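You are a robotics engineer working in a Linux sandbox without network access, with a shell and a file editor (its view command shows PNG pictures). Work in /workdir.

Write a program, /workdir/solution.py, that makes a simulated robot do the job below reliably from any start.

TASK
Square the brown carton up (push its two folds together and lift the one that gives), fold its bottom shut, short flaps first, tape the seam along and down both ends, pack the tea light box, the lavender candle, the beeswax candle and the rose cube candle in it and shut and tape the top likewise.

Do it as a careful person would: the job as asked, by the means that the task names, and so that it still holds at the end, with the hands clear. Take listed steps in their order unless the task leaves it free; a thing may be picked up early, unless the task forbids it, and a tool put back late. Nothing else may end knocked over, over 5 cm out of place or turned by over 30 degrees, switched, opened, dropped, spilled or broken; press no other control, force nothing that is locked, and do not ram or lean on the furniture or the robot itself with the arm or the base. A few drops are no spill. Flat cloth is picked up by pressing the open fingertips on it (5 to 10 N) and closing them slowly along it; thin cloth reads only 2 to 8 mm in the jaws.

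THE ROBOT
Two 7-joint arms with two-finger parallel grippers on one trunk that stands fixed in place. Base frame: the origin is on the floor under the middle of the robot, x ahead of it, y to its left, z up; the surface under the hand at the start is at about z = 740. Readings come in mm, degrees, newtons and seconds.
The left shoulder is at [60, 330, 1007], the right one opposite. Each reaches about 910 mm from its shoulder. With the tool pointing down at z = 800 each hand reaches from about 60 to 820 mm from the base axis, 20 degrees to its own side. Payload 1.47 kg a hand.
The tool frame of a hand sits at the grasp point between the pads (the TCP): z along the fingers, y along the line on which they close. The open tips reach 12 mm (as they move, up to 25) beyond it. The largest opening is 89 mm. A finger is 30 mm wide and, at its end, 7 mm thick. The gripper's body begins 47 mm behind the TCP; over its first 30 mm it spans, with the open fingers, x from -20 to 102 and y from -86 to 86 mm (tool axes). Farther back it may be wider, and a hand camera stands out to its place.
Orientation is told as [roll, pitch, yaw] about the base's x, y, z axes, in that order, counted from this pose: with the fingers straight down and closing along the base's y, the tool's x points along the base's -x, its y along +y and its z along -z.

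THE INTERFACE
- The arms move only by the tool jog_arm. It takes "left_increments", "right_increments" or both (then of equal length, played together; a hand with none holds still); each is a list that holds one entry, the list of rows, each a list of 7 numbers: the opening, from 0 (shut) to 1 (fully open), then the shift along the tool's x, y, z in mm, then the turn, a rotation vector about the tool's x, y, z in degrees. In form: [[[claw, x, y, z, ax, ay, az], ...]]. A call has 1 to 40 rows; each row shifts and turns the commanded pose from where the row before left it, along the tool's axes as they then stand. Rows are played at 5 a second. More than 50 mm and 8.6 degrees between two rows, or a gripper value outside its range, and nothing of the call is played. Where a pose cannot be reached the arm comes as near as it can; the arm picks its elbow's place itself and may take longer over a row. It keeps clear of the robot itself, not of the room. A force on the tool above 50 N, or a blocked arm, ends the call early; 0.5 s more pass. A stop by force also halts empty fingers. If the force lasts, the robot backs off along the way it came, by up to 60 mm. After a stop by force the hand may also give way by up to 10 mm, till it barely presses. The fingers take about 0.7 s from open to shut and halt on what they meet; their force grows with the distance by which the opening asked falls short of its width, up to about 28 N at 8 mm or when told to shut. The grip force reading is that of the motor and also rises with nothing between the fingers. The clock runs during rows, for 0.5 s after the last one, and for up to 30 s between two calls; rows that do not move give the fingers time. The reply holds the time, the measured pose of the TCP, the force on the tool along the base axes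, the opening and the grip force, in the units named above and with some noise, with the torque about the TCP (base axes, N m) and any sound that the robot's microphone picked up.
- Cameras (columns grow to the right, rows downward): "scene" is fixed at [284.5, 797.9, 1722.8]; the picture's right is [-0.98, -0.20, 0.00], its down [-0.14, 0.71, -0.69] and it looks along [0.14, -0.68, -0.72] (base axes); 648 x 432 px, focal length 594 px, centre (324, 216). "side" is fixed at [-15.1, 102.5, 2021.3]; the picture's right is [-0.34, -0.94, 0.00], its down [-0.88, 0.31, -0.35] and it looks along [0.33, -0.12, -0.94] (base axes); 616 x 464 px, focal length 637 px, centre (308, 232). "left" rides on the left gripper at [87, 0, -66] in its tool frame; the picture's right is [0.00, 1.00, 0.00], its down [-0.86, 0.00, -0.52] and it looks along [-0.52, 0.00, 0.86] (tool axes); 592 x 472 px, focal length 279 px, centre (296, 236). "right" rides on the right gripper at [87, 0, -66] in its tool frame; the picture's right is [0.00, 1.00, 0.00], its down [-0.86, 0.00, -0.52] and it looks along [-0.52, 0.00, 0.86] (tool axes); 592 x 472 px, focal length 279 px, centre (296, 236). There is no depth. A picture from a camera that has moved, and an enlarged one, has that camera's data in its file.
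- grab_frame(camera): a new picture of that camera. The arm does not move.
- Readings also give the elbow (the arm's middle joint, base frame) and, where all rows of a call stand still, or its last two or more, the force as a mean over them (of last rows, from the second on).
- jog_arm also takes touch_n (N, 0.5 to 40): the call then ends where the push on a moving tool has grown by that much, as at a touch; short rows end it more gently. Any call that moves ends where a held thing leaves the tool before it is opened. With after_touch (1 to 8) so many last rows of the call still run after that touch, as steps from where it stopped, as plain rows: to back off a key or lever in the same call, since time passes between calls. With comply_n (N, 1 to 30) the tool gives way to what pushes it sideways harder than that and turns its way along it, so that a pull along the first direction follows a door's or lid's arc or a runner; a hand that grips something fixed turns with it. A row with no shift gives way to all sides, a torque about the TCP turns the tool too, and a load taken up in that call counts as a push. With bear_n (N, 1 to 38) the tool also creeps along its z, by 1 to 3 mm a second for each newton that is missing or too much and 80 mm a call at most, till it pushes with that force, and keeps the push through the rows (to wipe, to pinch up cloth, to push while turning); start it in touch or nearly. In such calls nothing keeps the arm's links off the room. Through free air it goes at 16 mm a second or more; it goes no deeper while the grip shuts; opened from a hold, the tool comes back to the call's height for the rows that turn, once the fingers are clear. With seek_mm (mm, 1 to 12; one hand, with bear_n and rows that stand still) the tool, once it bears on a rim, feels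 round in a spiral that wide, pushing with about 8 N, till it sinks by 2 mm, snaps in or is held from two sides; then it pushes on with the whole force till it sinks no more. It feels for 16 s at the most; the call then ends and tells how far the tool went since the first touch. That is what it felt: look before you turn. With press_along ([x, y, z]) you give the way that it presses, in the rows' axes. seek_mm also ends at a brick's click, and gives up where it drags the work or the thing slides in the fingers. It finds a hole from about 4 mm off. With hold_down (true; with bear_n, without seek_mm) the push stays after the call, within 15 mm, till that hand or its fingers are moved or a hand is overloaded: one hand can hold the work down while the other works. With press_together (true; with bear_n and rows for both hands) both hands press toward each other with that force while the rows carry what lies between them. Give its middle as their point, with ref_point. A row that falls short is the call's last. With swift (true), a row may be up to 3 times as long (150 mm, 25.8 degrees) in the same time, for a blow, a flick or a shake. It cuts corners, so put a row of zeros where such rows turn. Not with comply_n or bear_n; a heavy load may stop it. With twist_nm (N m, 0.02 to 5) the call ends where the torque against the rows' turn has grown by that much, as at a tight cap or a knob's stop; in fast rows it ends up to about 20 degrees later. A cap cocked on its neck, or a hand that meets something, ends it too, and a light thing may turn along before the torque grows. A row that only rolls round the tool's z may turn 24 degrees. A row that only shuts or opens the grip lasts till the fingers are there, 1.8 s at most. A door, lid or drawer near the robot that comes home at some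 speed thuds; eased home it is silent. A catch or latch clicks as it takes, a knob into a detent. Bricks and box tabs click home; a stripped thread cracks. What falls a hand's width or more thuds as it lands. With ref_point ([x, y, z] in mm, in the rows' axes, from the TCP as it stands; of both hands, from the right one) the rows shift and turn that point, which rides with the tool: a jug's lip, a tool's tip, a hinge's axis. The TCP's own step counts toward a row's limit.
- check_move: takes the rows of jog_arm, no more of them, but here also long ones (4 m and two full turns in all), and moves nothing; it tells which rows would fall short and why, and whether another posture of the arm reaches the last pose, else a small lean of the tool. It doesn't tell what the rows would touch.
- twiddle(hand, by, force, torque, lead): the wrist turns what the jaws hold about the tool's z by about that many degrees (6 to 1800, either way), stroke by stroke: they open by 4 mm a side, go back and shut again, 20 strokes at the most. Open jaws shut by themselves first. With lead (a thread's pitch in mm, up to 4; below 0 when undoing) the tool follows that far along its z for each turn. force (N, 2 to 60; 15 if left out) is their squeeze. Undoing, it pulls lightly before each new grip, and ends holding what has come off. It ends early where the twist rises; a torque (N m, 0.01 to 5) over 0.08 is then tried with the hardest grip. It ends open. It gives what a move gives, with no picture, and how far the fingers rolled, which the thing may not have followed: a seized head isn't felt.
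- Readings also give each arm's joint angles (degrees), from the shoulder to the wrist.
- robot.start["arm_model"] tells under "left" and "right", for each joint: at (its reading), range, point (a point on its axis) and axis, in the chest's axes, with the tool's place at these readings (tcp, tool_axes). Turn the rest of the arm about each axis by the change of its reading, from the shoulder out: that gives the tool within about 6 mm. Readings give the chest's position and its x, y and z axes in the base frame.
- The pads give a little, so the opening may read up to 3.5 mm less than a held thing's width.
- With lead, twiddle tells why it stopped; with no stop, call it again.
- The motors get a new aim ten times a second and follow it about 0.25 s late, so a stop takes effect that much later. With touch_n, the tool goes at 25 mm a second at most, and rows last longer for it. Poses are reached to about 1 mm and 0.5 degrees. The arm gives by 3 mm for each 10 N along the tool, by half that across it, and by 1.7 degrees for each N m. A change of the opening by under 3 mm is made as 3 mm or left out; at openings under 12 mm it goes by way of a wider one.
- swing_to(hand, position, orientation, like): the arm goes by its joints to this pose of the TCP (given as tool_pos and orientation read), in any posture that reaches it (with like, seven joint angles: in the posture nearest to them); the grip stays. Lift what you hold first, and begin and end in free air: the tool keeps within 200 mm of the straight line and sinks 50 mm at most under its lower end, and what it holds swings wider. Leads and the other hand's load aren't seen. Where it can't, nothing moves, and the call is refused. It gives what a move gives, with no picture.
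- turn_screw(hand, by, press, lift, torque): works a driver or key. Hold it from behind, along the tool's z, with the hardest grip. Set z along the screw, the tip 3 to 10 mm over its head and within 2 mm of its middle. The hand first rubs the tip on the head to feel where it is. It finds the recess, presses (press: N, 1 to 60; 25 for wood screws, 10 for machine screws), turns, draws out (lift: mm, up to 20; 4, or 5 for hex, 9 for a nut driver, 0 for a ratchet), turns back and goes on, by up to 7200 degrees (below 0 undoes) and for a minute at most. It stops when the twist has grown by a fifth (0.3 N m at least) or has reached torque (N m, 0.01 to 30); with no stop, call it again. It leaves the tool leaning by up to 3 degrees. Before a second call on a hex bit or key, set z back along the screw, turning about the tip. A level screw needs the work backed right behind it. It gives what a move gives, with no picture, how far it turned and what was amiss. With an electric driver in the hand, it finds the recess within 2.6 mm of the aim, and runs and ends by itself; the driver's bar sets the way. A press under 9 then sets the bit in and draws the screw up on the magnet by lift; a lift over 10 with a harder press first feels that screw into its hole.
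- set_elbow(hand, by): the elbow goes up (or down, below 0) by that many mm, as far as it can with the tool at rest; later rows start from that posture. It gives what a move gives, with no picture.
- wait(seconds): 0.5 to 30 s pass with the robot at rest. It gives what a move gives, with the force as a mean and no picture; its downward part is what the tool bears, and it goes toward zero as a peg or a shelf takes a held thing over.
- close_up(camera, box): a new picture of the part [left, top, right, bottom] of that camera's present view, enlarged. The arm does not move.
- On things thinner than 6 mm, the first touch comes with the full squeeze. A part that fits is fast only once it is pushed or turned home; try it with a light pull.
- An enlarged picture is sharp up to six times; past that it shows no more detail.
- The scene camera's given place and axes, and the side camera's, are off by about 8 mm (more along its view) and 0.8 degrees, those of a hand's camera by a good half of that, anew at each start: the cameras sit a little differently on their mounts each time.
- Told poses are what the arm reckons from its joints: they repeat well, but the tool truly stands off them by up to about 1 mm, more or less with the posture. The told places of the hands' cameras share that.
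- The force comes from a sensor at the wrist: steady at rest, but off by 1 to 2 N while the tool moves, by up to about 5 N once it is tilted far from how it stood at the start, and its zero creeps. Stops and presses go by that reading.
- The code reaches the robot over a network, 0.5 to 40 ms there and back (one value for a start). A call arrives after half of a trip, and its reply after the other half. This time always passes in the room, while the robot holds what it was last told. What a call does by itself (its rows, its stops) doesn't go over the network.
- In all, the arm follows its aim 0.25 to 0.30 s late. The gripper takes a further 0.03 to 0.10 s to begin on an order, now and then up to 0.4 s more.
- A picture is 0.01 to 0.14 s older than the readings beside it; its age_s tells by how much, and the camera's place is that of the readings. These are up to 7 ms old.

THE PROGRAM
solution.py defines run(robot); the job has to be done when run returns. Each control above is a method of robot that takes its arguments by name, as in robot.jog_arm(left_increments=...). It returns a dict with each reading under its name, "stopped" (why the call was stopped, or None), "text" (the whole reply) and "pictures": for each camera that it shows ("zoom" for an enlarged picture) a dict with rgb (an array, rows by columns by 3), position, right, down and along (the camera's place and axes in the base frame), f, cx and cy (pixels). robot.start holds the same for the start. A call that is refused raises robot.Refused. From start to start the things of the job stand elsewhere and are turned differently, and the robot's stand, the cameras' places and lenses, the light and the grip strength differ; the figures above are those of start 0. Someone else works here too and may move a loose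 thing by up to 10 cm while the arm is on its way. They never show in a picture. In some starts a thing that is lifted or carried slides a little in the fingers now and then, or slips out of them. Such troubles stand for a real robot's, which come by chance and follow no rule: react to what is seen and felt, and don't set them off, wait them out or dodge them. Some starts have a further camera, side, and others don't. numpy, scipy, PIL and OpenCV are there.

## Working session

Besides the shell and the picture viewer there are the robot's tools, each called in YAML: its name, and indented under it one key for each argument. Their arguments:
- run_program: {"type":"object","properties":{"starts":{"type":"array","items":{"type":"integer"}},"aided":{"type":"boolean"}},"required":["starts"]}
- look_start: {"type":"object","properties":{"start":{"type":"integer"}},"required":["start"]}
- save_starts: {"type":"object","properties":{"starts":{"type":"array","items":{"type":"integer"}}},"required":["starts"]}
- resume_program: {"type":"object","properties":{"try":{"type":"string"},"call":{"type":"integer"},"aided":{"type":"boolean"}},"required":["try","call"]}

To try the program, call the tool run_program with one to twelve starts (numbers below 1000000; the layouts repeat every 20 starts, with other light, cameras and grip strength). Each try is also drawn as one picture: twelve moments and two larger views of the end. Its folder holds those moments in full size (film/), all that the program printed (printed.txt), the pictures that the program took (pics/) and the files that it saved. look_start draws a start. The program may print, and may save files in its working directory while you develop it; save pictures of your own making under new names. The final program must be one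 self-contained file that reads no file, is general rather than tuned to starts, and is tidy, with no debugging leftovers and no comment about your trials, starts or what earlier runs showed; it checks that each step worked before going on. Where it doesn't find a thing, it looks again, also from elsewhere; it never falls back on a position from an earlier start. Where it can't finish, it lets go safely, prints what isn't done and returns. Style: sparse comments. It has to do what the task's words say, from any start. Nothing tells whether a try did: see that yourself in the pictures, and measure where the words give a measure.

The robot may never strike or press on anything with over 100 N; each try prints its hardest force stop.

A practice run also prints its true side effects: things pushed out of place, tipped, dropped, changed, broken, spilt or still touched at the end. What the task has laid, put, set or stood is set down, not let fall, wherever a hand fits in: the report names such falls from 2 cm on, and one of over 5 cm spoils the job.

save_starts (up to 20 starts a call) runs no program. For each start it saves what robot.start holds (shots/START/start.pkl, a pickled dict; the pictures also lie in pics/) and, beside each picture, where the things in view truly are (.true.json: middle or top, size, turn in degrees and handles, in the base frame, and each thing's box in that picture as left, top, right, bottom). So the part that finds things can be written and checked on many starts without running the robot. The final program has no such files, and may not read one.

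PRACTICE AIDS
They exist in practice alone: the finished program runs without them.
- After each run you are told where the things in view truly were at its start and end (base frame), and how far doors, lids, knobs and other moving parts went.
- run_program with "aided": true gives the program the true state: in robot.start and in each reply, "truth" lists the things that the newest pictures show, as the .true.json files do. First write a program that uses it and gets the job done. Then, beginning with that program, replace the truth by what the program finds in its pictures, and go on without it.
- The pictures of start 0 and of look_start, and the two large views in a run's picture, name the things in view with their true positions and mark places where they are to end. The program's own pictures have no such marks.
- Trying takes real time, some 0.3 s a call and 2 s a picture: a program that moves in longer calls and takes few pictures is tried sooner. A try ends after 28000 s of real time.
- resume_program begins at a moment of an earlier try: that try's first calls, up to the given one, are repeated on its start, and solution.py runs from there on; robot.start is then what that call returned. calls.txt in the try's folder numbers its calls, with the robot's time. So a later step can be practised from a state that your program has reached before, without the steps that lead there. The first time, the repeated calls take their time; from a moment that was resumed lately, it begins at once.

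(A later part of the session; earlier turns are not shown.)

run_program:
  starts: [2000,2001,2002,2003,2004,2005,2006,2007,2008,2009]

```text
start 2000: the program ran to its end; ended at 1151 s after 595 calls; force stops 0; side effects: none; picture: runs/062_start2000/film.png
truly, at the start (base frame, mm): brown carton middle [312.0, -43.0, 742.0], turned -71.0 degrees; tea light box middle [384.0, 156.0, 758.0], turned 3.0 degrees; brown carton inside top [270.0, -57.0, 808.0], turned -71.0 degrees; lavender candle middle [266.0, 120.0, 760.0], turned -69.0 degrees; beeswax candle middle [494.0, 144.0, 757.0], turned -33.0 degrees; rose cube candle middle [551.0, 45.0, 758.0], turned -173.0 degrees; brown carton back top flap middle [434.0, -137.0, 750.0], turned to 0.0 degrees (shut 90.0, open 0.0); brown carton right top flap middle [441.0, -167.0, 744.0], turned to -0.0 degrees (shut 90.0, open 0.0); brown carton back wall middle [355.0, -165.0, 750.0], turned to 178.0 degrees (shut 90.0, open 0.0); brown carton right wall middle [365.0, -194.0, 744.0], turned to 2.0 degrees (shut 90.0, open 0.0); red tape gun middle [429.0, -337.0, 769.0], turned 9.0 degrees; brown carton back bottom flap middle [276.0, -193.0, 750.0], turned to 0.0 degrees (shut 90.0, open 0.0); brown carton right bottom flap middle [290.0, -220.0, 744.0], turned to -0.0 degrees (shut 90.0, open 0.0); brown carton front top flap middle [391.0, -15.0, 742.0], turned to 0.0 degrees (shut 90.0, open 0.0); brown carton left top flap middle [378.0, 12.0, 748.0], turned to 0.0 degrees (shut 90.0, open 0.0); brown carton left wall middle [302.0, -14.0, 748.0], turned to 2.0 degrees (shut 90.0, open 0.0)
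truly, at the end (base frame, mm): brown carton middle [528.0, -74.0, 792.0], turned -70.0 degrees; tea light box middle [450.0, -33.0, 765.0], turned 20.0 degrees; brown carton inside top [465.0, -97.0, 748.0], turned -70.0 degrees; lavender candle middle [495.0, -88.0, 763.0], turned -51.0 degrees; beeswax candle middle [433.0, -106.0, 761.0], turned -11.0 degrees; rose cube candle middle [482.0, -157.0, 765.0], turned -160.0 degrees; brown carton right top flap middle [487.0, -157.0, 838.0], turned to 92.3 degrees (shut 90.0, open 0.0); red tape gun middle [427.0, -338.0, 769.0], turned 9.0 degrees; brown carton right wall middle [498.0, -188.0, 792.0], turned to 89.7 degrees (shut 90.0, open 0.0); brown carton back top flap middle [434.0, -109.0, 843.0], turned to 90.5 degrees (shut 90.0, open 0.0); brown carton front top flap middle [497.0, -86.0, 843.0], turned to 90.5 degrees (shut 90.0, open 0.0); brown carton back wall middle [402.0, -120.0, 792.0], turned to 90.3 degrees (shut 90.0, open 0.0); brown wax sponge middle [468.0, -511.0, 747.0], turned 0.0 degrees; brown carton left top flap middle [443.0, -38.0, 838.0], turned to 92.1 degrees (shut 90.0, open 0.0); brown carton back bottom flap middle [434.0, -109.0, 742.0], turned to 90.0 degrees (shut 90.0, open 0.0); yellow wax sponge middle [310.0, -511.0, 747.0], turned 0.0 degrees
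truly, parts that move: brown carton back top flap turns from 90 (shut) to 0 (open) degrees: 0 at the start, -131.6 to 90.6 on the way, 90.5 at the end; brown carton right top flap turns from 90 (shut) to 0 (open) degrees: -0 at the start, -1.5 to 146.5 on the way, 92.3 at the end; brown carton back wall turns from 90 (shut) to 0 (open) degrees: 178 at the start, 47.2 to 178 on the way, 90.3 at the end; brown carton right wall turns from 90 (shut) to 0 (open) degrees: 2 at the start, 2 to 132.8 on the way, 89.7 at the end; brown carton back bottom flap turns from 90 (shut) to 0 (open) degrees: 0 at the start, 0 to 90.5 on the way, 90 at the end; brown carton right bottom flap turns from 90 (shut) to 0 (open) degrees: -0 at the start, -0 to 149.9 on the way, 89.7 at the end; brown carton front top flap turns from 90 (shut) to 0 (open) degrees: 0 at the start, -123.9 to 90.5 on the way, 90.5 at the end; brown carton left top flap turns from 90 (shut) to 0 (open) degrees: 0 at the start, 0 to 146.4 on the way, 92.1 at the end
The carton is packed and taped.

start 2001: the program ran to its end; ended at 1169 s after 597 calls; force stops 0; side effects: none; picture: runs/062_start2001/film.png
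truly, at the start (base frame, mm): brown carton middle [350.0, -180.0, 742.0], turned -72.0 degrees; tea light box middle [424.0, 60.0, 758.0], turned 86.0 degrees; brown carton inside top [308.0, -195.0, 808.0], turned -72.0 degrees; lavender candle middle [321.0, 58.0, 760.0], turned 32.0 degrees; beeswax candle middle [540.0, 35.0, 757.0], turned -78.0 degrees; rose cube candle middle [517.0, -103.0, 758.0], turned -167.0 degrees; brown carton back top flap middle [471.0, -277.0, 750.0], turned to 0.0 degrees (shut 90.0, open 0.0); brown carton back wall middle [391.0, -304.0, 750.0], turned to 178.0 degrees (shut 90.0, open 0.0); brown carton right top flap middle [477.0, -307.0, 744.0], turned to -0.0 degrees (shut 90.0, open 0.0); brown carton right wall middle [401.0, -332.0, 744.0], turned to 2.0 degrees (shut 90.0, open 0.0); brown carton back bottom flap middle [312.0, -330.0, 750.0], turned to 0.0 degrees (shut 90.0, open 0.0); brown carton front top flap middle [430.0, -154.0, 742.0], turned to 0.0 degrees (shut 90.0, open 0.0); brown carton right bottom flap middle [325.0, -358.0, 744.0], turned to -0.0 degrees (shut 90.0, open 0.0); brown carton left top flap middle [416.0, -127.0, 748.0], turned to 0.0 degrees (shut 90.0, open 0.0); red tape gun middle [425.0, -461.0, 769.0], turned 2.0 degrees; brown carton left wall middle [341.0, -152.0, 748.0], turned to 2.0 degrees (shut 90.0, open 0.0)
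truly, at the end (base frame, mm): brown carton middle [528.0, -143.0, 792.0], turned -70.0 degrees; tea light box middle [451.0, -102.0, 765.0], turned -160.0 degrees; brown carton inside top [465.0, -165.0, 748.0], turned -70.0 degrees; lavender candle middle [494.0, -159.0, 763.0], turned 48.0 degrees; rose cube candle middle [481.0, -227.0, 765.0], turned -160.0 degrees; brown carton right top flap middle [486.0, -227.0, 839.0], turned to 90.4 degrees (shut 90.0, open 0.0); brown carton back top flap middle [434.0, -179.0, 843.0], turned to 90.4 degrees (shut 90.0, open 0.0); brown carton right wall middle [498.0, -258.0, 792.0], turned to 88.6 degrees (shut 90.0, open 0.0); brown carton front top flap middle [497.0, -154.0, 843.0], turned to 90.4 degrees (shut 90.0, open 0.0); brown carton back wall middle [403.0, -190.0, 792.0], turned to 91.4 degrees (shut 90.0, open 0.0); red tape gun middle [427.0, -461.0, 769.0], turned 2.0 degrees; brown carton left top flap middle [445.0, -107.0, 839.0], turned to 90.3 degrees (shut 90.0, open 0.0); brown carton back bottom flap middle [434.0, -179.0, 742.0], turned to 90.0 degrees (shut 90.0, open 0.0); carton leaflet middle [733.0, -282.0, 873.0], turned -90.0 degrees; brown carton front bottom flap middle [497.0, -154.0, 742.0], turned to 90.0 degrees (shut 90.0, open 0.0); brown carton left wall middle [433.0, -76.0, 792.0], turned to 88.6 degrees (shut 90.0, open 0.0)
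truly, parts that move: brown carton back top flap turns from 90 (shut) to 0 (open) degrees: 0 at the start, -132.8 to 90.4 on the way, 90.4 at the end; brown carton back wall turns from 90 (shut) to 0 (open) degrees: 178 at the start, 46.9 to 178 on the way, 91.4 at the end; brown carton right top flap turns from 90 (shut) to 0 (open) degrees: -0 at the start, -0 to 146.6 on the way, 90.4 at the end; brown carton right wall turns from 90 (shut) to 0 (open) degrees: 2 at the start, 2 to 133.1 on the way, 88.6 at the end; brown carton back bottom flap turns from 90 (shut) to 0 (open) degrees: 0 at the start, 0 to 90.4 on the way, 90 at the end; brown carton front top flap turns from 90 (shut) to 0 (open) degrees: 0 at the start, -123.5 to 90.4 on the way, 90.4 at the end; brown carton right bottom flap turns from 90 (shut) to 0 (open) degrees: -0 at the start, -0 to 148.2 on the way, 89.7 at the end; brown carton left top flap turns from 90 (shut) to 0 (open) degrees: 0 at the start, 0 to 146.6 on the way, 90.3 at the end
The carton is packed and taped.

start 2002: the program ran to its end; ended at 1006 s after 508 calls; force stops 0; side effects: none; picture: runs/062_start2002/film.png
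truly, at the start (base frame, mm): brown carton middle [465.0, -122.0, 742.0], turned -75.0 degrees; tea light box middle [551.0, 100.0, 758.0], turned 15.0 degrees; brown carton inside top [422.0, -134.0, 808.0], turned -75.0 degrees; lavender candle middle [387.0, 97.0, 760.0], turned -112.0 degrees; beeswax candle middle [655.0, -40.0, 757.0], turned 179.0 degrees; rose cube candle middle [705.0, 53.0, 758.0], turned -119.0 degrees; brown carton back bottom flap middle [418.0, -270.0, 750.0], turned to 0.0 degrees (shut 90.0, open 0.0); brown carton right bottom flap middle [430.0, -298.0, 744.0], turned to -0.0 degrees (shut 90.0, open 0.0); brown carton back wall middle [499.0, -248.0, 750.0], turned to 178.0 degrees (shut 90.0, open 0.0); brown carton front bottom flap middle [384.0, -144.0, 742.0], turned to 0.0 degrees (shut 90.0, open 0.0); brown carton right wall middle [507.0, -277.0, 744.0], turned to 2.0 degrees (shut 90.0, open 0.0); brown carton left bottom flap middle [380.0, -114.0, 748.0], turned to 0.0 degrees (shut 90.0, open 0.0); brown carton left wall middle [458.0, -93.0, 748.0], turned to 2.0 degrees (shut 90.0, open 0.0); brown carton back top flap middle [580.0, -226.0, 750.0], turned to 0.0 degrees (shut 90.0, open 0.0); red tape gun middle [532.0, -406.0, 769.0], turned 0.0 degrees; brown carton front top flap middle [546.0, -100.0, 742.0], turned to 0.0 degrees (shut 90.0, open 0.0)
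truly, at the end (base frame, mm): brown carton middle [549.0, -123.0, 792.0], turned -70.0 degrees; tea light box middle [471.0, -85.0, 765.0], turned 23.0 degrees; brown carton inside top [486.0, -146.0, 748.0], turned -70.0 degrees; lavender candle middle [517.0, -142.0, 765.0], turned -98.0 degrees; beeswax candle middle [455.0, -160.0, 761.0], turned -159.0 degrees; rose cube candle middle [504.0, -209.0, 765.0], turned -70.0 degrees; brown carton right top flap middle [507.0, -207.0, 839.0], turned to 90.1 degrees (shut 90.0, open 0.0); brown carton back top flap middle [455.0, -159.0, 843.0], turned to 90.3 degrees (shut 90.0, open 0.0); brown carton right wall middle [519.0, -238.0, 792.0], turned to 88.8 degrees (shut 90.0, open 0.0); brown carton front top flap middle [518.0, -134.0, 843.0], turned to 90.4 degrees (shut 90.0, open 0.0); red tape gun middle [532.0, -405.0, 769.0], turned -1.0 degrees; brown carton back wall middle [424.0, -170.0, 792.0], turned to 91.2 degrees (shut 90.0, open 0.0); brown carton left top flap middle [466.0, -87.0, 839.0], turned to 90.0 degrees (shut 90.0, open 0.0); brown carton back bottom flap middle [455.0, -159.0, 742.0], turned to 90.0 degrees (shut 90.0, open 0.0); brown carton front bottom flap middle [518.0, -134.0, 742.0], turned to 90.0 degrees (shut 90.0, open 0.0); brown carton left wall middle [454.0, -56.0, 792.0], turned to 88.8 degrees (shut 90.0, open 0.0)
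truly, parts that move: brown carton back bottom flap turns from 90 (shut) to 0 (open) degrees: 0 at the start, 0 to 90.4 on the way, 90 at the end; brown carton right bottom flap turns from 90 (shut) to 0 (open) degrees: -0 at the start, -0 to 149.4 on the way, 89.6 at the end; brown carton back wall turns from 90 (shut) to 0 (open) degrees: 178 at the start, 46.5 to 178 on the way, 91.2 at the end; brown carton front bottom flap turns from 90 (shut) to 0 (open) degrees: 0 at the start, 0 to 90.4 on the way, 90 at the end; brown carton right wall turns from 90 (shut) to 0 (open) degrees: 2 at the start, 2 to 133.5 on the way, 88.8 at the end; brown carton left bottom flap turns from 90 (shut) to 0 (open) degrees: 0 at the start, 0 to 149.3 on the way, 89.6 at the end; brown carton left wall turns from 90 (shut) to 0 (open) degrees: 2 at the start, 2 to 133.5 on the way, 88.8 at the end; brown carton back top flap turns from 90 (shut) to 0 (open) degrees: 0 at the start, -132.7 to 90.4 on the way, 90.3 at the end
The carton is packed and taped.

start 2003: the program ran to its end; ended at 1183 s after 596 calls; force stops 0; side effects: none; picture: runs/062_start2003/film.png
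truly, at the start (base frame, mm): brown carton middle [444.0, -131.0, 742.0], turned -125.0 degrees; tea light box middle [454.0, 71.0, 758.0], turned -90.0 degrees; brown carton inside top [408.0, -105.0, 808.0], turned -125.0 degrees; lavender candle middle [244.0, 84.0, 760.0], turned -95.0 degrees; beeswax candle middle [578.0, 112.0, 757.0], turned 141.0 degrees; rose cube candle middle [561.0, 22.0, 758.0], turned 129.0 degrees; brown carton back wall middle [368.0, -237.0, 750.0], turned to 178.0 degrees (shut 90.0, open 0.0); brown carton back top flap middle [437.0, -286.0, 750.0], turned to 0.0 degrees (shut 90.0, open 0.0); brown carton back bottom flap middle [300.0, -188.0, 750.0], turned to 0.0 degrees (shut 90.0, open 0.0); red tape gun middle [447.0, -393.0, 769.0], turned -1.0 degrees; brown carton front top flap middle [512.0, -180.0, 742.0], turned to 0.0 degrees (shut 90.0, open 0.0); brown carton left wall middle [461.0, -107.0, 748.0], turned to 2.0 degrees (shut 90.0, open 0.0); brown carton left top flap middle [526.0, -153.0, 748.0], turned to 0.0 degrees (shut 90.0, open 0.0); brown carton front bottom flap middle [376.0, -83.0, 742.0], turned to 0.0 degrees (shut 90.0, open 0.0); brown carton left bottom flap middle [396.0, -60.0, 748.0], turned to 0.0 degrees (shut 90.0, open 0.0); carton leaflet middle [747.0, -110.0, 873.0], turned -90.0 degrees
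truly, at the end (base frame, mm): brown carton middle [525.0, -103.0, 792.0], turned -70.0 degrees; tea light box middle [447.0, -63.0, 765.0], turned 20.0 degrees; brown carton inside top [463.0, -126.0, 748.0], turned -70.0 degrees; lavender candle middle [494.0, -121.0, 765.0], turned -105.0 degrees; beeswax candle middle [431.0, -135.0, 761.0], turned 163.0 degrees; rose cube candle middle [480.0, -189.0, 765.0], turned 110.0 degrees; brown carton right top flap middle [484.0, -188.0, 838.0], turned to 91.4 degrees (shut 90.0, open 0.0); brown carton right wall middle [496.0, -219.0, 792.0], turned to 88.4 degrees (shut 90.0, open 0.0); red tape gun middle [442.0, -393.0, 769.0], turned -1.0 degrees; brown carton back top flap middle [432.0, -141.0, 843.0], turned to 90.4 degrees (shut 90.0, open 0.0); brown carton front top flap middle [494.0, -114.0, 843.0], turned to 90.4 degrees (shut 90.0, open 0.0); brown carton back wall middle [401.0, -152.0, 792.0], turned to 91.6 degrees (shut 90.0, open 0.0); brown carton left top flap middle [442.0, -68.0, 839.0], turned to 91.0 degrees (shut 90.0, open 0.0); brown carton back bottom flap middle [432.0, -141.0, 742.0], turned to 90.0 degrees (shut 90.0, open 0.0); brown carton front bottom flap middle [494.0, -114.0, 742.0], turned to 90.0 degrees (shut 90.0, open 0.0); brown wax sponge middle [468.0, -561.0, 747.0], turned 0.0 degrees
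truly, parts that move: brown carton back wall turns from 90 (shut) to 0 (open) degrees: 178 at the start, 47.4 to 178 on the way, 91.6 at the end; brown carton back top flap turns from 90 (shut) to 0 (open) degrees: 0 at the start, -132.2 to 90.5 on the way, 90.4 at the end; brown carton back bottom flap turns from 90 (shut) to 0 (open) degrees: 0 at the start, 0 to 90.4 on the way, 90 at the end; brown carton front top flap turns from 90 (shut) to 0 (open) degrees: 0 at the start, -121.9 to 90.4 on the way, 90.4 at the end; brown carton left wall turns from 90 (shut) to 0 (open) degrees: 2 at the start, 2 to 132.6 on the way, 88.4 at the end; brown carton left top flap turns from 90 (shut) to 0 (open) degrees: 0 at the start, 0 to 146.6 on the way, 91 at the end; brown carton front bottom flap turns from 90 (shut) to 0 (open) degrees: 0 at the start, 0 to 90.5 on the way, 90 at the end; brown carton left bottom flap turns from 90 (shut) to 0 (open) degrees: 0 at the start, 0 to 150.5 on the way, 89.7 at the end
The carton is packed and taped.

start 2004: the program ran to its end; ended at 1071 s after 540 calls; force stops 0; side effects: none; picture: runs/062_start2004/film.png
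truly, at the start (base frame, mm): brown carton middle [482.0, -59.0, 742.0], turned -95.0 degrees; tea light box middle [532.0, 170.0, 758.0], turned 4.0 degrees; brown carton inside top [437.0, -55.0, 808.0], turned -95.0 degrees; lavender candle middle [429.0, 107.0, 760.0], turned -58.0 degrees; beeswax candle middle [690.0, 51.0, 757.0], turned 45.0 degrees; rose cube candle middle [627.0, 178.0, 758.0], turned -107.0 degrees; brown carton back wall middle [471.0, -188.0, 750.0], turned to 178.0 degrees (shut 90.0, open 0.0); brown carton back bottom flap middle [387.0, -181.0, 750.0], turned to 0.0 degrees (shut 90.0, open 0.0); brown carton right wall middle [469.0, -218.0, 744.0], turned to 2.0 degrees (shut 90.0, open 0.0); brown carton right bottom flap middle [389.0, -212.0, 744.0], turned to -0.0 degrees (shut 90.0, open 0.0); brown carton front bottom flap middle [398.0, -52.0, 742.0], turned to 0.0 degrees (shut 90.0, open 0.0); brown carton left wall middle [484.0, -29.0, 748.0], turned to 2.0 degrees (shut 90.0, open 0.0); brown carton left bottom flap middle [404.0, -22.0, 748.0], turned to 0.0 degrees (shut 90.0, open 0.0); brown carton back top flap middle [555.0, -195.0, 750.0], turned to 0.0 degrees (shut 90.0, open 0.0); brown carton right top flap middle [548.0, -225.0, 744.0], turned to -0.0 degrees (shut 90.0, open 0.0); brown carton front top flap middle [565.0, -66.0, 742.0], turned to 0.0 degrees (shut 90.0, open 0.0)
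truly, at the end (base frame, mm): brown carton middle [549.0, -104.0, 792.0], turned -70.0 degrees; tea light box middle [470.0, -63.0, 765.0], turned 20.0 degrees; brown carton inside top [486.0, -127.0, 748.0], turned -70.0 degrees; lavender candle middle [515.0, -120.0, 763.0], turned -39.0 degrees; beeswax candle middle [453.0, -136.0, 761.0], turned 69.0 degrees; rose cube candle middle [502.0, -189.0, 765.0], turned -70.0 degrees; brown carton right top flap middle [508.0, -188.0, 839.0], turned to 90.8 degrees (shut 90.0, open 0.0); brown carton back top flap middle [455.0, -140.0, 843.0], turned to 90.4 degrees (shut 90.0, open 0.0); brown carton right wall middle [520.0, -219.0, 792.0], turned to 89.2 degrees (shut 90.0, open 0.0); red tape gun middle [556.0, -381.0, 769.0], turned -6.0 degrees; brown carton front top flap middle [517.0, -115.0, 843.0], turned to 90.4 degrees (shut 90.0, open 0.0); brown carton back wall middle [424.0, -152.0, 792.0], turned to 90.8 degrees (shut 90.0, open 0.0); brown carton left top flap middle [464.0, -68.0, 839.0], turned to 91.0 degrees (shut 90.0, open 0.0); yellow wax sponge middle [460.0, -511.0, 747.0], turned 0.0 degrees; brown carton back bottom flap middle [455.0, -140.0, 742.0], turned to 90.0 degrees (shut 90.0, open 0.0); brown carton front bottom flap middle [517.0, -115.0, 742.0], turned to 90.0 degrees (shut 90.0, open 0.0)
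truly, parts that move: brown carton back wall turns from 90 (shut) to 0 (open) degrees: 178 at the start, 47.2 to 178 on the way, 90.8 at the end; brown carton back bottom flap turns from 90 (shut) to 0 (open) degrees: 0 at the start, 0 to 90.4 on the way, 90 at the end; brown carton right wall turns from 90 (shut) to 0 (open) degrees: 2 at the start, 2 to 132.8 on the way, 89.2 at the end; brown carton right bottom flap turns from 90 (shut) to 0 (open) degrees: -0 at the start, -0 to 149.1 on the way, 89.7 at the end; brown carton front bottom flap turns from 90 (shut) to 0 (open) degrees: 0 at the start, 0 to 90.5 on the way, 90 at the end; brown carton left wall turns from 90 (shut) to 0 (open) degrees: 2 at the start, 2 to 132.8 on the way, 89.2 at the end; brown carton left bottom flap turns from 90 (shut) to 0 (open) degrees: 0 at the start, 0 to 150.2 on the way, 89.7 at the end; brown carton back top flap turns from 90 (shut) to 0 (open) degrees: 0 at the start, -132.4 to 90.5 on the way, 90.4 at the end
Trouble: the fingers do not get round the lavender
The carton is packed and taped.

start 2005: the program ran to its end; ended at 1167 s after 580 calls; force stops 0; side effects: none; picture: runs/062_start2005/film.png
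truly, at the start (base frame, mm): brown carton middle [517.0, -190.0, 742.0], turned -94.0 degrees; tea light box middle [487.0, -12.0, 758.0], turned -153.0 degrees; brown carton inside top [472.0, -187.0, 808.0], turned -94.0 degrees; lavender candle middle [374.0, 1.0, 760.0], turned 62.0 degrees; beeswax candle middle [594.0, -8.0, 757.0], turned -69.0 degrees; rose cube candle middle [702.0, -23.0, 758.0], turned 12.0 degrees; brown carton back bottom flap middle [424.0, -313.0, 750.0], turned to 0.0 degrees (shut 90.0, open 0.0); brown carton back wall middle [508.0, -319.0, 750.0], turned to 178.0 degrees (shut 90.0, open 0.0); brown carton right wall middle [506.0, -349.0, 744.0], turned to 2.0 degrees (shut 90.0, open 0.0); brown carton front bottom flap middle [433.0, -184.0, 742.0], turned to 0.0 degrees (shut 90.0, open 0.0); brown carton left bottom flap middle [439.0, -154.0, 748.0], turned to 0.0 degrees (shut 90.0, open 0.0); brown carton left wall middle [519.0, -160.0, 748.0], turned to 2.0 degrees (shut 90.0, open 0.0); brown carton back top flap middle [591.0, -325.0, 750.0], turned to 0.0 degrees (shut 90.0, open 0.0); brown carton right top flap middle [585.0, -355.0, 744.0], turned to -0.0 degrees (shut 90.0, open 0.0); red tape gun middle [477.0, -537.0, 769.0], turned -4.0 degrees; brown carton front top flap middle [600.0, -195.0, 742.0], turned to 0.0 degrees (shut 90.0, open 0.0)
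truly, at the end (base frame, mm): brown carton middle [549.0, -103.0, 792.0], turned -71.0 degrees; tea light box middle [472.0, -62.0, 765.0], turned -161.0 degrees; brown carton inside top [486.0, -125.0, 748.0], turned -71.0 degrees; lavender candle middle [518.0, -120.0, 765.0], turned 82.0 degrees; beeswax candle middle [454.0, -133.0, 761.0], turned -46.0 degrees; rose cube candle middle [501.0, -188.0, 765.0], turned 20.0 degrees; brown carton right top flap middle [507.0, -186.0, 839.0], turned to 90.4 degrees (shut 90.0, open 0.0); brown carton right wall middle [518.0, -218.0, 792.0], turned to 89.0 degrees (shut 90.0, open 0.0); brown carton back top flap middle [455.0, -138.0, 843.0], turned to 90.4 degrees (shut 90.0, open 0.0); brown carton front top flap middle [518.0, -114.0, 843.0], turned to 90.4 degrees (shut 90.0, open 0.0); brown carton back wall middle [423.0, -149.0, 792.0], turned to 91.0 degrees (shut 90.0, open 0.0); brown carton left top flap middle [466.0, -66.0, 839.0], turned to 90.6 degrees (shut 90.0, open 0.0); red tape gun middle [477.0, -538.0, 769.0], turned -5.0 degrees; brown carton back bottom flap middle [455.0, -138.0, 742.0], turned to 90.0 degrees (shut 90.0, open 0.0); brown carton front bottom flap middle [518.0, -114.0, 742.0], turned to 90.0 degrees (shut 90.0, open 0.0); brown carton left wall middle [454.0, -35.0, 792.0], turned to 89.0 degrees (shut 90.0, open 0.0)
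truly, parts that move: brown carton back bottom flap turns from 90 (shut) to 0 (open) degrees: 0 at the start, 0 to 90.4 on the way, 90 at the end; brown carton back wall turns from 90 (shut) to 0 (open) degrees: 178 at the start, 46.8 to 178 on the way, 91 at the end; brown carton right wall turns from 90 (shut) to 0 (open) degrees: 2 at the start, 2 to 133.2 on the way, 89 at the end; brown carton front bottom flap turns from 90 (shut) to 0 (open) degrees: 0 at the start, 0 to 90.5 on the way, 90 at the end; brown carton left bottom flap turns from 90 (shut) to 0 (open) degrees: 0 at the start, 0 to 149.2 on the way, 89.6 at the end; brown carton left wall turns from 90 (shut) to 0 (open) degrees: 2 at the start, 2 to 133.2 on the way, 89 at the end; brown carton back top flap turns from 90 (shut) to 0 (open) degrees: 0 at the start, -132.2 to 90.4 on the way, 90.4 at the end; brown carton right top flap turns from 90 (shut) to 0 (open) degrees: -0 at the start, -0.9 to 146.5 on the way, 90.4 at the end
Trouble: the tea is not between the fingers
The carton is packed and taped.

start 2006: the program ran to its end; ended at 1210 s after 616 calls; force stops 0; side effects: none; picture: runs/062_start2006/film.png
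truly, at the start (base frame, mm): brown carton middle [329.0, -114.0, 742.0], turned -85.0 degrees; tea light box middle [443.0, 47.0, 758.0], turned -167.0 degrees; brown carton inside top [285.0, -118.0, 808.0], turned -85.0 degrees; lavender candle middle [270.0, 39.0, 760.0], turned 175.0 degrees; beeswax candle middle [555.0, 98.0, 757.0], turned 172.0 degrees; rose cube candle middle [506.0, -78.0, 758.0], turned 165.0 degrees; red tape gun middle [404.0, -475.0, 769.0], turned 0.0 degrees; brown carton back top flap middle [423.0, -237.0, 750.0], turned to 0.0 degrees (shut 90.0, open 0.0); carton leaflet middle [739.0, -225.0, 873.0], turned -90.0 degrees; brown carton back wall middle [340.0, -244.0, 750.0], turned to 178.0 degrees (shut 90.0, open 0.0); brown wax sponge middle [468.0, -611.0, 747.0], turned 0.0 degrees; brown carton back bottom flap middle [256.0, -250.0, 750.0], turned to 0.0 degrees (shut 90.0, open 0.0); brown carton front top flap middle [413.0, -107.0, 742.0], turned to 0.0 degrees (shut 90.0, open 0.0); brown carton left top flap middle [407.0, -78.0, 748.0], turned to 0.0 degrees (shut 90.0, open 0.0); yellow wax sponge middle [310.0, -611.0, 747.0], turned 0.0 degrees; brown carton left wall middle [327.0, -84.0, 748.0], turned to 2.0 degrees (shut 90.0, open 0.0)
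truly, at the end (base frame, mm): brown carton middle [528.0, -134.0, 792.0], turned -70.0 degrees; tea light box middle [495.0, -222.0, 765.0], turned -160.0 degrees; brown carton inside top [465.0, -156.0, 748.0], turned -70.0 degrees; lavender candle middle [494.0, -143.0, 763.0], turned -165.0 degrees; beeswax candle middle [435.0, -174.0, 761.0], turned -171.0 degrees; rose cube candle middle [440.0, -102.0, 765.0], turned -161.0 degrees; brown carton right top flap middle [486.0, -218.0, 839.0], turned to 90.2 degrees (shut 90.0, open 0.0); brown carton back top flap middle [434.0, -170.0, 843.0], turned to 90.3 degrees (shut 90.0, open 0.0); brown carton right wall middle [498.0, -249.0, 792.0], turned to 88.9 degrees (shut 90.0, open 0.0); brown carton front top flap middle [497.0, -145.0, 843.0], turned to 90.4 degrees (shut 90.0, open 0.0); brown carton back wall middle [403.0, -181.0, 792.0], turned to 91.1 degrees (shut 90.0, open 0.0); brown carton left top flap middle [445.0, -97.0, 839.0], turned to 90.1 degrees (shut 90.0, open 0.0); red tape gun middle [402.0, -476.0, 769.0], turned 0.0 degrees; brown carton back bottom flap middle [434.0, -170.0, 742.0], turned to 90.0 degrees (shut 90.0, open 0.0); brown carton front bottom flap middle [497.0, -145.0, 742.0], turned to 90.0 degrees (shut 90.0, open 0.0); carton leaflet middle [739.0, -225.0, 873.0], turned -90.0 degrees
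truly, parts that move: brown carton back top flap turns from 90 (shut) to 0 (open) degrees: 0 at the start, -132.3 to 90.4 on the way, 90.3 at the end; brown carton back wall turns from 90 (shut) to 0 (open) degrees: 178 at the start, 46.7 to 178 on the way, 91.1 at the end; brown carton back bottom flap turns from 90 (shut) to 0 (open) degrees: 0 at the start, 0 to 90.5 on the way, 90 at the end; brown carton front top flap turns from 90 (shut) to 0 (open) degrees: 0 at the start, -124.8 to 90.4 on the way, 90.4 at the end; brown carton left top flap turns from 90 (shut) to 0 (open) degrees: 0 at the start, -1 to 146.5 on the way, 90.1 at the end; brown carton left wall turns from 90 (shut) to 0 (open) degrees: 2 at the start, 2 to 133.3 on the way, 88.9 at the end; brown carton front bottom flap turns from 90 (shut) to 0 (open) degrees: 0 at the start, 0 to 90.5 on the way, 90 at the end; brown carton left bottom flap turns from 90 (shut) to 0 (open) degrees: 0 at the start, 0 to 150.3 on the way, 89.7 at the end
Trouble: the rose is not between the fingers
The carton is packed and taped.

start 2007: the program ran to its end; ended at 577 s after 326 calls; force stops 0; side effects: none; picture: runs/062_start2007/film.png
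truly, at the start (base frame, mm): brown carton middle [519.0, -118.0, 742.0], turned -94.0 degrees; tea light box middle [626.0, 74.0, 758.0], turned 121.0 degrees; brown carton inside top [475.0, -115.0, 808.0], turned -94.0 degrees; lavender candle middle [454.0, 106.0, 760.0], turned -95.0 degrees; beeswax candle middle [763.0, 72.0, 757.0], turned -5.0 degrees; rose cube candle middle [744.0, -42.0, 758.0], turned -69.0 degrees; brown carton back bottom flap middle [426.0, -241.0, 750.0], turned to 0.0 degrees (shut 90.0, open 0.0); brown carton right bottom flap middle [427.0, -271.0, 744.0], turned to -0.0 degrees (shut 90.0, open 0.0); brown carton back wall middle [509.0, -248.0, 750.0], turned to 178.0 degrees (shut 90.0, open 0.0); brown carton front bottom flap middle [436.0, -112.0, 742.0], turned to 0.0 degrees (shut 90.0, open 0.0); brown carton left bottom flap middle [442.0, -82.0, 748.0], turned to 0.0 degrees (shut 90.0, open 0.0); brown carton right wall middle [507.0, -278.0, 744.0], turned to 2.0 degrees (shut 90.0, open 0.0); brown carton left wall middle [522.0, -88.0, 748.0], turned to 2.0 degrees (shut 90.0, open 0.0); brown carton back top flap middle [593.0, -254.0, 750.0], turned to 0.0 degrees (shut 90.0, open 0.0); brown carton right top flap middle [587.0, -284.0, 744.0], turned to -0.0 degrees (shut 90.0, open 0.0); brown carton front top flap middle [603.0, -125.0, 742.0], turned to 0.0 degrees (shut 90.0, open 0.0)
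truly, at the end (base frame, mm): brown carton middle [427.0, -141.0, 856.0], turned -71.0 degrees; tea light box middle [626.0, 74.0, 758.0], turned 121.0 degrees; brown carton inside top [490.0, -119.0, 901.0], turned -71.0 degrees; lavender candle middle [454.0, 106.0, 760.0], turned -95.0 degrees; beeswax candle middle [763.0, 72.0, 757.0], turned -5.0 degrees; rose cube candle middle [744.0, -42.0, 758.0], turned -69.0 degrees; brown carton right bottom flap middle [512.0, -181.0, 903.0], turned to 90.2 degrees (shut 90.0, open 0.0); brown carton right wall middle [522.0, -213.0, 856.0], turned to 87.8 degrees (shut 90.0, open 0.0); brown carton front bottom flap middle [452.0, -132.0, 927.0], turned to 52.7 degrees (shut 90.0, open 0.0); brown carton back bottom flap middle [530.0, -110.0, 927.0], turned to 52.7 degrees (shut 90.0, open 0.0); brown carton right top flap middle [522.0, -212.0, 777.0], turned to 0.6 degrees (shut 90.0, open 0.0); brown carton left bottom flap middle [469.0, -61.0, 903.0], turned to 90.9 degrees (shut 90.0, open 0.0); brown carton back wall middle [555.0, -102.0, 856.0], turned to 92.2 degrees (shut 90.0, open 0.0); brown carton front top flap middle [427.0, -141.0, 773.0], turned to 0.3 degrees (shut 90.0, open 0.0); red tape gun middle [617.0, -523.0, 770.0], turned 161.0 degrees; brown carton left wall middle [459.0, -29.0, 856.0], turned to 87.8 degrees (shut 90.0, open 0.0)
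truly, parts that move: brown carton back bottom flap turns from 90 (shut) to 0 (open) degrees: 0 at the start, 0 to 90.4 on the way, 52.7 at the end; brown carton right bottom flap turns from 90 (shut) to 0 (open) degrees: -0 at the start, -0 to 149.6 on the way, 90.2 at the end; brown carton back wall turns from 90 (shut) to 0 (open) degrees: 178 at the start, 49.2 to 178 on the way, 92.2 at the end; brown carton front bottom flap turns from 90 (shut) to 0 (open) degrees: 0 at the start, 0 to 90.4 on the way, 52.7 at the end; brown carton left bottom flap turns from 90 (shut) to 0 (open) degrees: 0 at the start, 0 to 150.6 on the way, 90.9 at the end; brown carton right wall turns from 90 (shut) to 0 (open) degrees: 2 at the start, 2 to 130.8 on the way, 87.8 at the end; brown carton left wall turns from 90 (shut) to 0 (open) degrees: 2 at the start, 2 to 130.8 on the way, 87.8 at the end; brown carton back top flap turns from 90 (shut) to 0 (open) degrees: 0 at the start, -0.1 to 1.6 on the way, 1.4 at the end
Trouble: the gun has slipped out of the fingers
Trouble: the gun is not found
Trouble: the gun is not found
Trouble: the gun is not found
Trouble: the gun is not found
Trouble: the gun is not found
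Not done: tape the bottom; turn it upright; open its top wide; pack the tea; pack the lavender; pack the beeswax; pack the rose; fold the top's short flaps; fold the top's long flaps; tape the top; put the tape gun back

start 2008: the program ran to its end; ended at 1152 s after 584 calls; force stops 0; side effects: none; picture: runs/062_start2008/film.png
truly, at the start (base frame, mm): brown carton middle [420.0, -135.0, 742.0], turned -90.0 degrees; tea light box middle [599.0, -99.0, 758.0], turned 16.0 degrees; brown carton inside top [375.0, -135.0, 808.0], turned -90.0 degrees; lavender candle middle [303.0, 41.0, 760.0], turned 29.0 degrees; beeswax candle middle [561.0, 98.0, 757.0], turned 33.0 degrees; rose cube candle middle [458.0, 12.0, 758.0], turned 17.0 degrees; brown carton back wall middle [420.0, -265.0, 750.0], turned to 178.0 degrees (shut 90.0, open 0.0); brown carton back bottom flap middle [336.0, -265.0, 750.0], turned to 0.0 degrees (shut 90.0, open 0.0); brown carton back top flap middle [504.0, -265.0, 750.0], turned to 0.0 degrees (shut 90.0, open 0.0); brown carton left wall middle [420.0, -105.0, 748.0], turned to 2.0 degrees (shut 90.0, open 0.0); brown carton front bottom flap middle [336.0, -135.0, 742.0], turned to 0.0 degrees (shut 90.0, open 0.0); brown carton front top flap middle [504.0, -135.0, 742.0], turned to 0.0 degrees (shut 90.0, open 0.0); brown carton left bottom flap middle [340.0, -105.0, 748.0], turned to 0.0 degrees (shut 90.0, open 0.0); brown carton left top flap middle [500.0, -105.0, 748.0], turned to 0.0 degrees (shut 90.0, open 0.0); red tape gun middle [454.0, -474.0, 769.0], turned 0.0 degrees; carton leaflet middle [789.0, -225.0, 873.0], turned -90.0 degrees
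truly, at the end (base frame, mm): brown carton middle [536.0, -123.0, 792.0], turned -71.0 degrees; tea light box middle [504.0, -209.0, 765.0], turned 19.0 degrees; brown carton inside top [473.0, -145.0, 748.0], turned -71.0 degrees; lavender candle middle [503.0, -133.0, 763.0], turned 48.0 degrees; beeswax candle middle [445.0, -163.0, 761.0], turned 50.0 degrees; rose cube candle middle [447.0, -90.0, 765.0], turned 109.0 degrees; brown carton right top flap middle [494.0, -206.0, 839.0], turned to 90.7 degrees (shut 90.0, open 0.0); brown carton back top flap middle [442.0, -158.0, 843.0], turned to 90.4 degrees (shut 90.0, open 0.0); brown carton right wall middle [506.0, -237.0, 792.0], turned to 89.3 degrees (shut 90.0, open 0.0); brown carton front top flap middle [505.0, -134.0, 843.0], turned to 90.4 degrees (shut 90.0, open 0.0); brown carton back wall middle [411.0, -169.0, 792.0], turned to 90.7 degrees (shut 90.0, open 0.0); red tape gun middle [455.0, -475.0, 769.0], turned 0.0 degrees; brown carton left top flap middle [453.0, -86.0, 839.0], turned to 90.8 degrees (shut 90.0, open 0.0); brown carton back bottom flap middle [442.0, -158.0, 742.0], turned to 90.0 degrees (shut 90.0, open 0.0); brown carton front bottom flap middle [505.0, -134.0, 742.0], turned to 90.0 degrees (shut 90.0, open 0.0); brown carton left wall middle [441.0, -55.0, 792.0], turned to 89.3 degrees (shut 90.0, open 0.0)
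truly, parts that move: brown carton back wall turns from 90 (shut) to 0 (open) degrees: 178 at the start, 47.1 to 178 on the way, 90.7 at the end; brown carton back bottom flap turns from 90 (shut) to 0 (open) degrees: 0 at the start, 0 to 90.4 on the way, 90 at the end; brown carton back top flap turns from 90 (shut) to 0 (open) degrees: 0 at the start, -130.8 to 90.4 on the way, 90.4 at the end; brown carton left wall turns from 90 (shut) to 0 (open) degrees: 2 at the start, 2 to 132.9 on the way, 89.3 at the end; brown carton front bottom flap turns from 90 (shut) to 0 (open) degrees: 0 at the start, 0 to 90.4 on the way, 90 at the end; brown carton front top flap turns from 90 (shut) to 0 (open) degrees: 0 at the start, -124.7 to 90.4 on the way, 90.4 at the end; brown carton left bottom flap turns from 90 (shut) to 0 (open) degrees: 0 at the start, 0 to 149.3 on the way, 89.7 at the end; brown carton left top flap turns from 90 (shut) to 0 (open) degrees: 0 at the start, -1 to 146.5 on the way, 90.8 at the end
Trouble: the tea is not between the fingers
The carton is packed and taped.

start 2009: the program ran to its end; ended at 1086 s after 542 calls; force stops 0; side effects: none; picture: runs/062_start2009/film.png
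truly, at the start (base frame, mm): brown carton middle [490.0, -67.0, 742.0], turned -82.0 degrees; tea light box middle [446.0, 109.0, 758.0], turned -87.0 degrees; brown carton inside top [446.0, -73.0, 808.0], turned -82.0 degrees; lavender candle middle [632.0, -34.0, 760.0], turned -123.0 degrees; beeswax candle middle [361.0, 113.0, 757.0], turned -91.0 degrees; rose cube candle middle [675.0, 54.0, 758.0], turned -171.0 degrees; brown carton left wall middle [486.0, -37.0, 748.0], turned to 2.0 degrees (shut 90.0, open 0.0); brown carton left top flap middle [565.0, -26.0, 748.0], turned to 0.0 degrees (shut 90.0, open 0.0); brown carton back bottom flap middle [426.0, -207.0, 750.0], turned to 0.0 degrees (shut 90.0, open 0.0); brown carton left bottom flap middle [407.0, -48.0, 748.0], turned to 0.0 degrees (shut 90.0, open 0.0); brown carton right bottom flap middle [434.0, -237.0, 744.0], turned to -0.0 degrees (shut 90.0, open 0.0); brown carton back wall middle [509.0, -196.0, 750.0], turned to 178.0 degrees (shut 90.0, open 0.0); brown carton right wall middle [513.0, -226.0, 744.0], turned to 2.0 degrees (shut 90.0, open 0.0); brown carton front bottom flap middle [408.0, -79.0, 742.0], turned to 0.0 degrees (shut 90.0, open 0.0); brown carton front top flap middle [573.0, -55.0, 742.0], turned to 0.0 degrees (shut 90.0, open 0.0); brown carton back top flap middle [592.0, -184.0, 750.0], turned to 0.0 degrees (shut 90.0, open 0.0)
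truly, at the end (base frame, mm): brown carton middle [531.0, -131.0, 792.0], turned -70.0 degrees; tea light box middle [454.0, -88.0, 765.0], turned -160.0 degrees; brown carton inside top [469.0, -154.0, 748.0], turned -70.0 degrees; lavender candle middle [499.0, -144.0, 764.0], turned -105.0 degrees; beeswax candle middle [436.0, -163.0, 761.0], turned -68.0 degrees; rose cube candle middle [486.0, -214.0, 765.0], turned -159.0 degrees; brown carton right top flap middle [491.0, -214.0, 839.0], turned to 90.6 degrees (shut 90.0, open 0.0); brown carton back top flap middle [438.0, -167.0, 843.0], turned to 90.4 degrees (shut 90.0, open 0.0); brown carton right wall middle [502.0, -245.0, 792.0], turned to 89.1 degrees (shut 90.0, open 0.0); brown carton front top flap middle [500.0, -142.0, 843.0], turned to 90.4 degrees (shut 90.0, open 0.0); red tape gun middle [481.0, -435.0, 769.0], turned -6.0 degrees; brown carton back wall middle [407.0, -178.0, 792.0], turned to 90.9 degrees (shut 90.0, open 0.0); brown carton left top flap middle [447.0, -94.0, 839.0], turned to 90.7 degrees (shut 90.0, open 0.0); brown carton back bottom flap middle [438.0, -167.0, 742.0], turned to 90.0 degrees (shut 90.0, open 0.0); brown carton front bottom flap middle [500.0, -142.0, 742.0], turned to 90.0 degrees (shut 90.0, open 0.0); brown carton left wall middle [436.0, -64.0, 792.0], turned to 89.1 degrees (shut 90.0, open 0.0)
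truly, parts that move: brown carton left wall turns from 90 (shut) to 0 (open) degrees: 2 at the start, 2 to 133.6 on the way, 89.1 at the end; brown carton left top flap turns from 90 (shut) to 0 (open) degrees: 0 at the start, 0 to 146.5 on the way, 90.7 at the end; brown carton back bottom flap turns from 90 (shut) to 0 (open) degrees: 0 at the start, 0 to 90.5 on the way, 90 at the end; brown carton left bottom flap turns from 90 (shut) to 0 (open) degrees: 0 at the start, 0 to 151.3 on the way, 89.7 at the end; brown carton right bottom flap turns from 90 (shut) to 0 (open) degrees: -0 at the start, -0 to 149.3 on the way, 89.7 at the end; brown carton back wall turns from 90 (shut) to 0 (open) degrees: 178 at the start, 46.4 to 178 on the way, 90.9 at the end; brown carton right wall turns from 90 (shut) to 0 (open) degrees: 2 at the start, 2 to 133.6 on the way, 89.1 at the end; brown carton front bottom flap turns from 90 (shut) to 0 (open) degrees: 0 at the start, 0 to 90.5 on the way, 90 at the end
The carton is packed and taped.
```

```bash
cd /workdir; sed -n 225,300p runs/062_start2007/calls.txt | cut -c1-110 | awk '{printf "%s | ", $0} END {print ""}' | cut -c1-3000; ls runs/062_start2007/pics | grep png | tr '\n' ' '
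```

```text
225 436.1 s jog_arm | 226 436.1 s grab_frame | 227 436.2 s grab_frame | 228 439.1 s jog_arm | 229 439.2 s grab_frame | 230 439.2 s grab_frame | 231 444.0 s jog_arm | 232 445.4 s swing_to | 233 446.5 s wait | 234 450.0 s jog_arm | 235 451.2 s swing_to | 236 452.2 s wait | 237 455.2 s jog_arm | 238 455.2 s grab_frame | 239 455.2 s grab_frame | 240 459.2 s jog_arm | 241 459.2 s grab_frame | 242 459.3 s grab_frame | 243 461.9 s jog_arm | 244 461.9 s grab_frame | 245 462.0 s grab_frame | 246 464.8 s jog_arm | 247 464.8 s grab_frame | 248 464.9 s grab_frame | 249 472.3 s jog_arm | 250 472.3 s grab_frame | 251 472.4 s grab_frame | 252 475.1 s jog_arm | 253 475.2 s grab_frame | 254 475.2 s grab_frame | 255 477.4 s jog_arm | 256 477.4 s grab_frame | 257 477.5 s grab_frame | 258 480.5 s jog_arm | 259 480.5 s grab_frame | 260 480.6 s grab_frame | 261 485.4 s jog_arm | 262 486.8 s swing_to | 263 487.9 s wait | 264 491.4 s jog_arm | 265 492.6 s swing_to | 266 493.6 s wait | 267 496.6 s jog_arm | 268 496.6 s grab_frame | 269 496.6 s grab_frame | 270 500.6 s jog_arm | 271 500.6 s grab_frame | 272 500.7 s grab_frame | 273 503.3 s jog_arm | 274 503.3 s grab_frame | 275 503.4 s grab_frame | 276 506.2 s jog_arm | 277 506.2 s grab_frame | 278 506.3 s grab_frame | 279 514.0 s jog_arm | 280 514.0 s grab_frame | 281 514.0 s grab_frame | 282 516.8 s jog_arm | 283 516.9 s grab_frame | 284 516.9 s grab_frame | 285 519.1 s jog_arm | 286 519.1 s grab_frame | 287 519.2 s grab_frame | 288 522.2 s jog_arm | 289 522.2 s grab_frame | 290 522.2 s grab_frame | 291 527.1 s jog_arm | 292 528.5 s swing_to | 293 529.5 s wait | 294 533.1 s jog_arm | 295 534.3 s swing_to | 296 535.3 s wait | 297 538.2 s jog_arm | 298 538.3 s grab_frame | 299 538.3 s grab_frame | 300 542.3 s jog_arm | 
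000_left.png 000_right.png 000_scene.png 000_side.png 009_left.png 010_right.png 012_left.png 013_right.png 016_left.png 017_right.png 019_left.png 020_right.png 027_left.png 028_right.png 080_left.png 081_right.png 096_left.png 097_right.png 103_left.png 104_right.png 119_left.png 120_right.png 126_left.png 127_right.png 138_left.png 139_right.png 145_left.png 146_right.png 157_left.png 158_right.png 163_right.png 180_right.png 182_left.png 212_left.png 213_right.png 216_left.png 217_right.png 219_left.png 220_right.png 222_left.png 223_right.png 225_left.png 226_right.png 228_left.png 229_right.png 231_left.png 232_right.png 235_left.png 236_right.png 244_left.png 245_right.png 247_left.png 248_right.png 251_left.png 252_right.png 254_left.png 255_right.png 257_left.png 258_right.png 260_left.png 261_right.png 263_left.png 264_right.png 266_left.png 267_right.png 276_left.png 277_right.png 279_left.png 280_right.png 282_left.png 283_right.png 285_left.png 286_right.png 289_left.png 290_right.png 292_left.png 293_right.png 295_left.png 296_right.png 298_left.png 299_right.png 307_left.png 308_right.png 311_left.png 312_right.png 314_left.png 315_right.png 317_left.png 318_right.png 320_left.png 321_right.png 323_left.png 324_right.png 326_left.png 327_right.png 329_left.png 330_right.png 339_left.png 340_right.png 342_left.png 343_right.png 345_left.png 346_right.png 348_left.png 349_right.png 352_left.png 353_right.png 355_left.png 356_right.png 358_left.png 359_right.png 361_left.png 362_right.png 
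```

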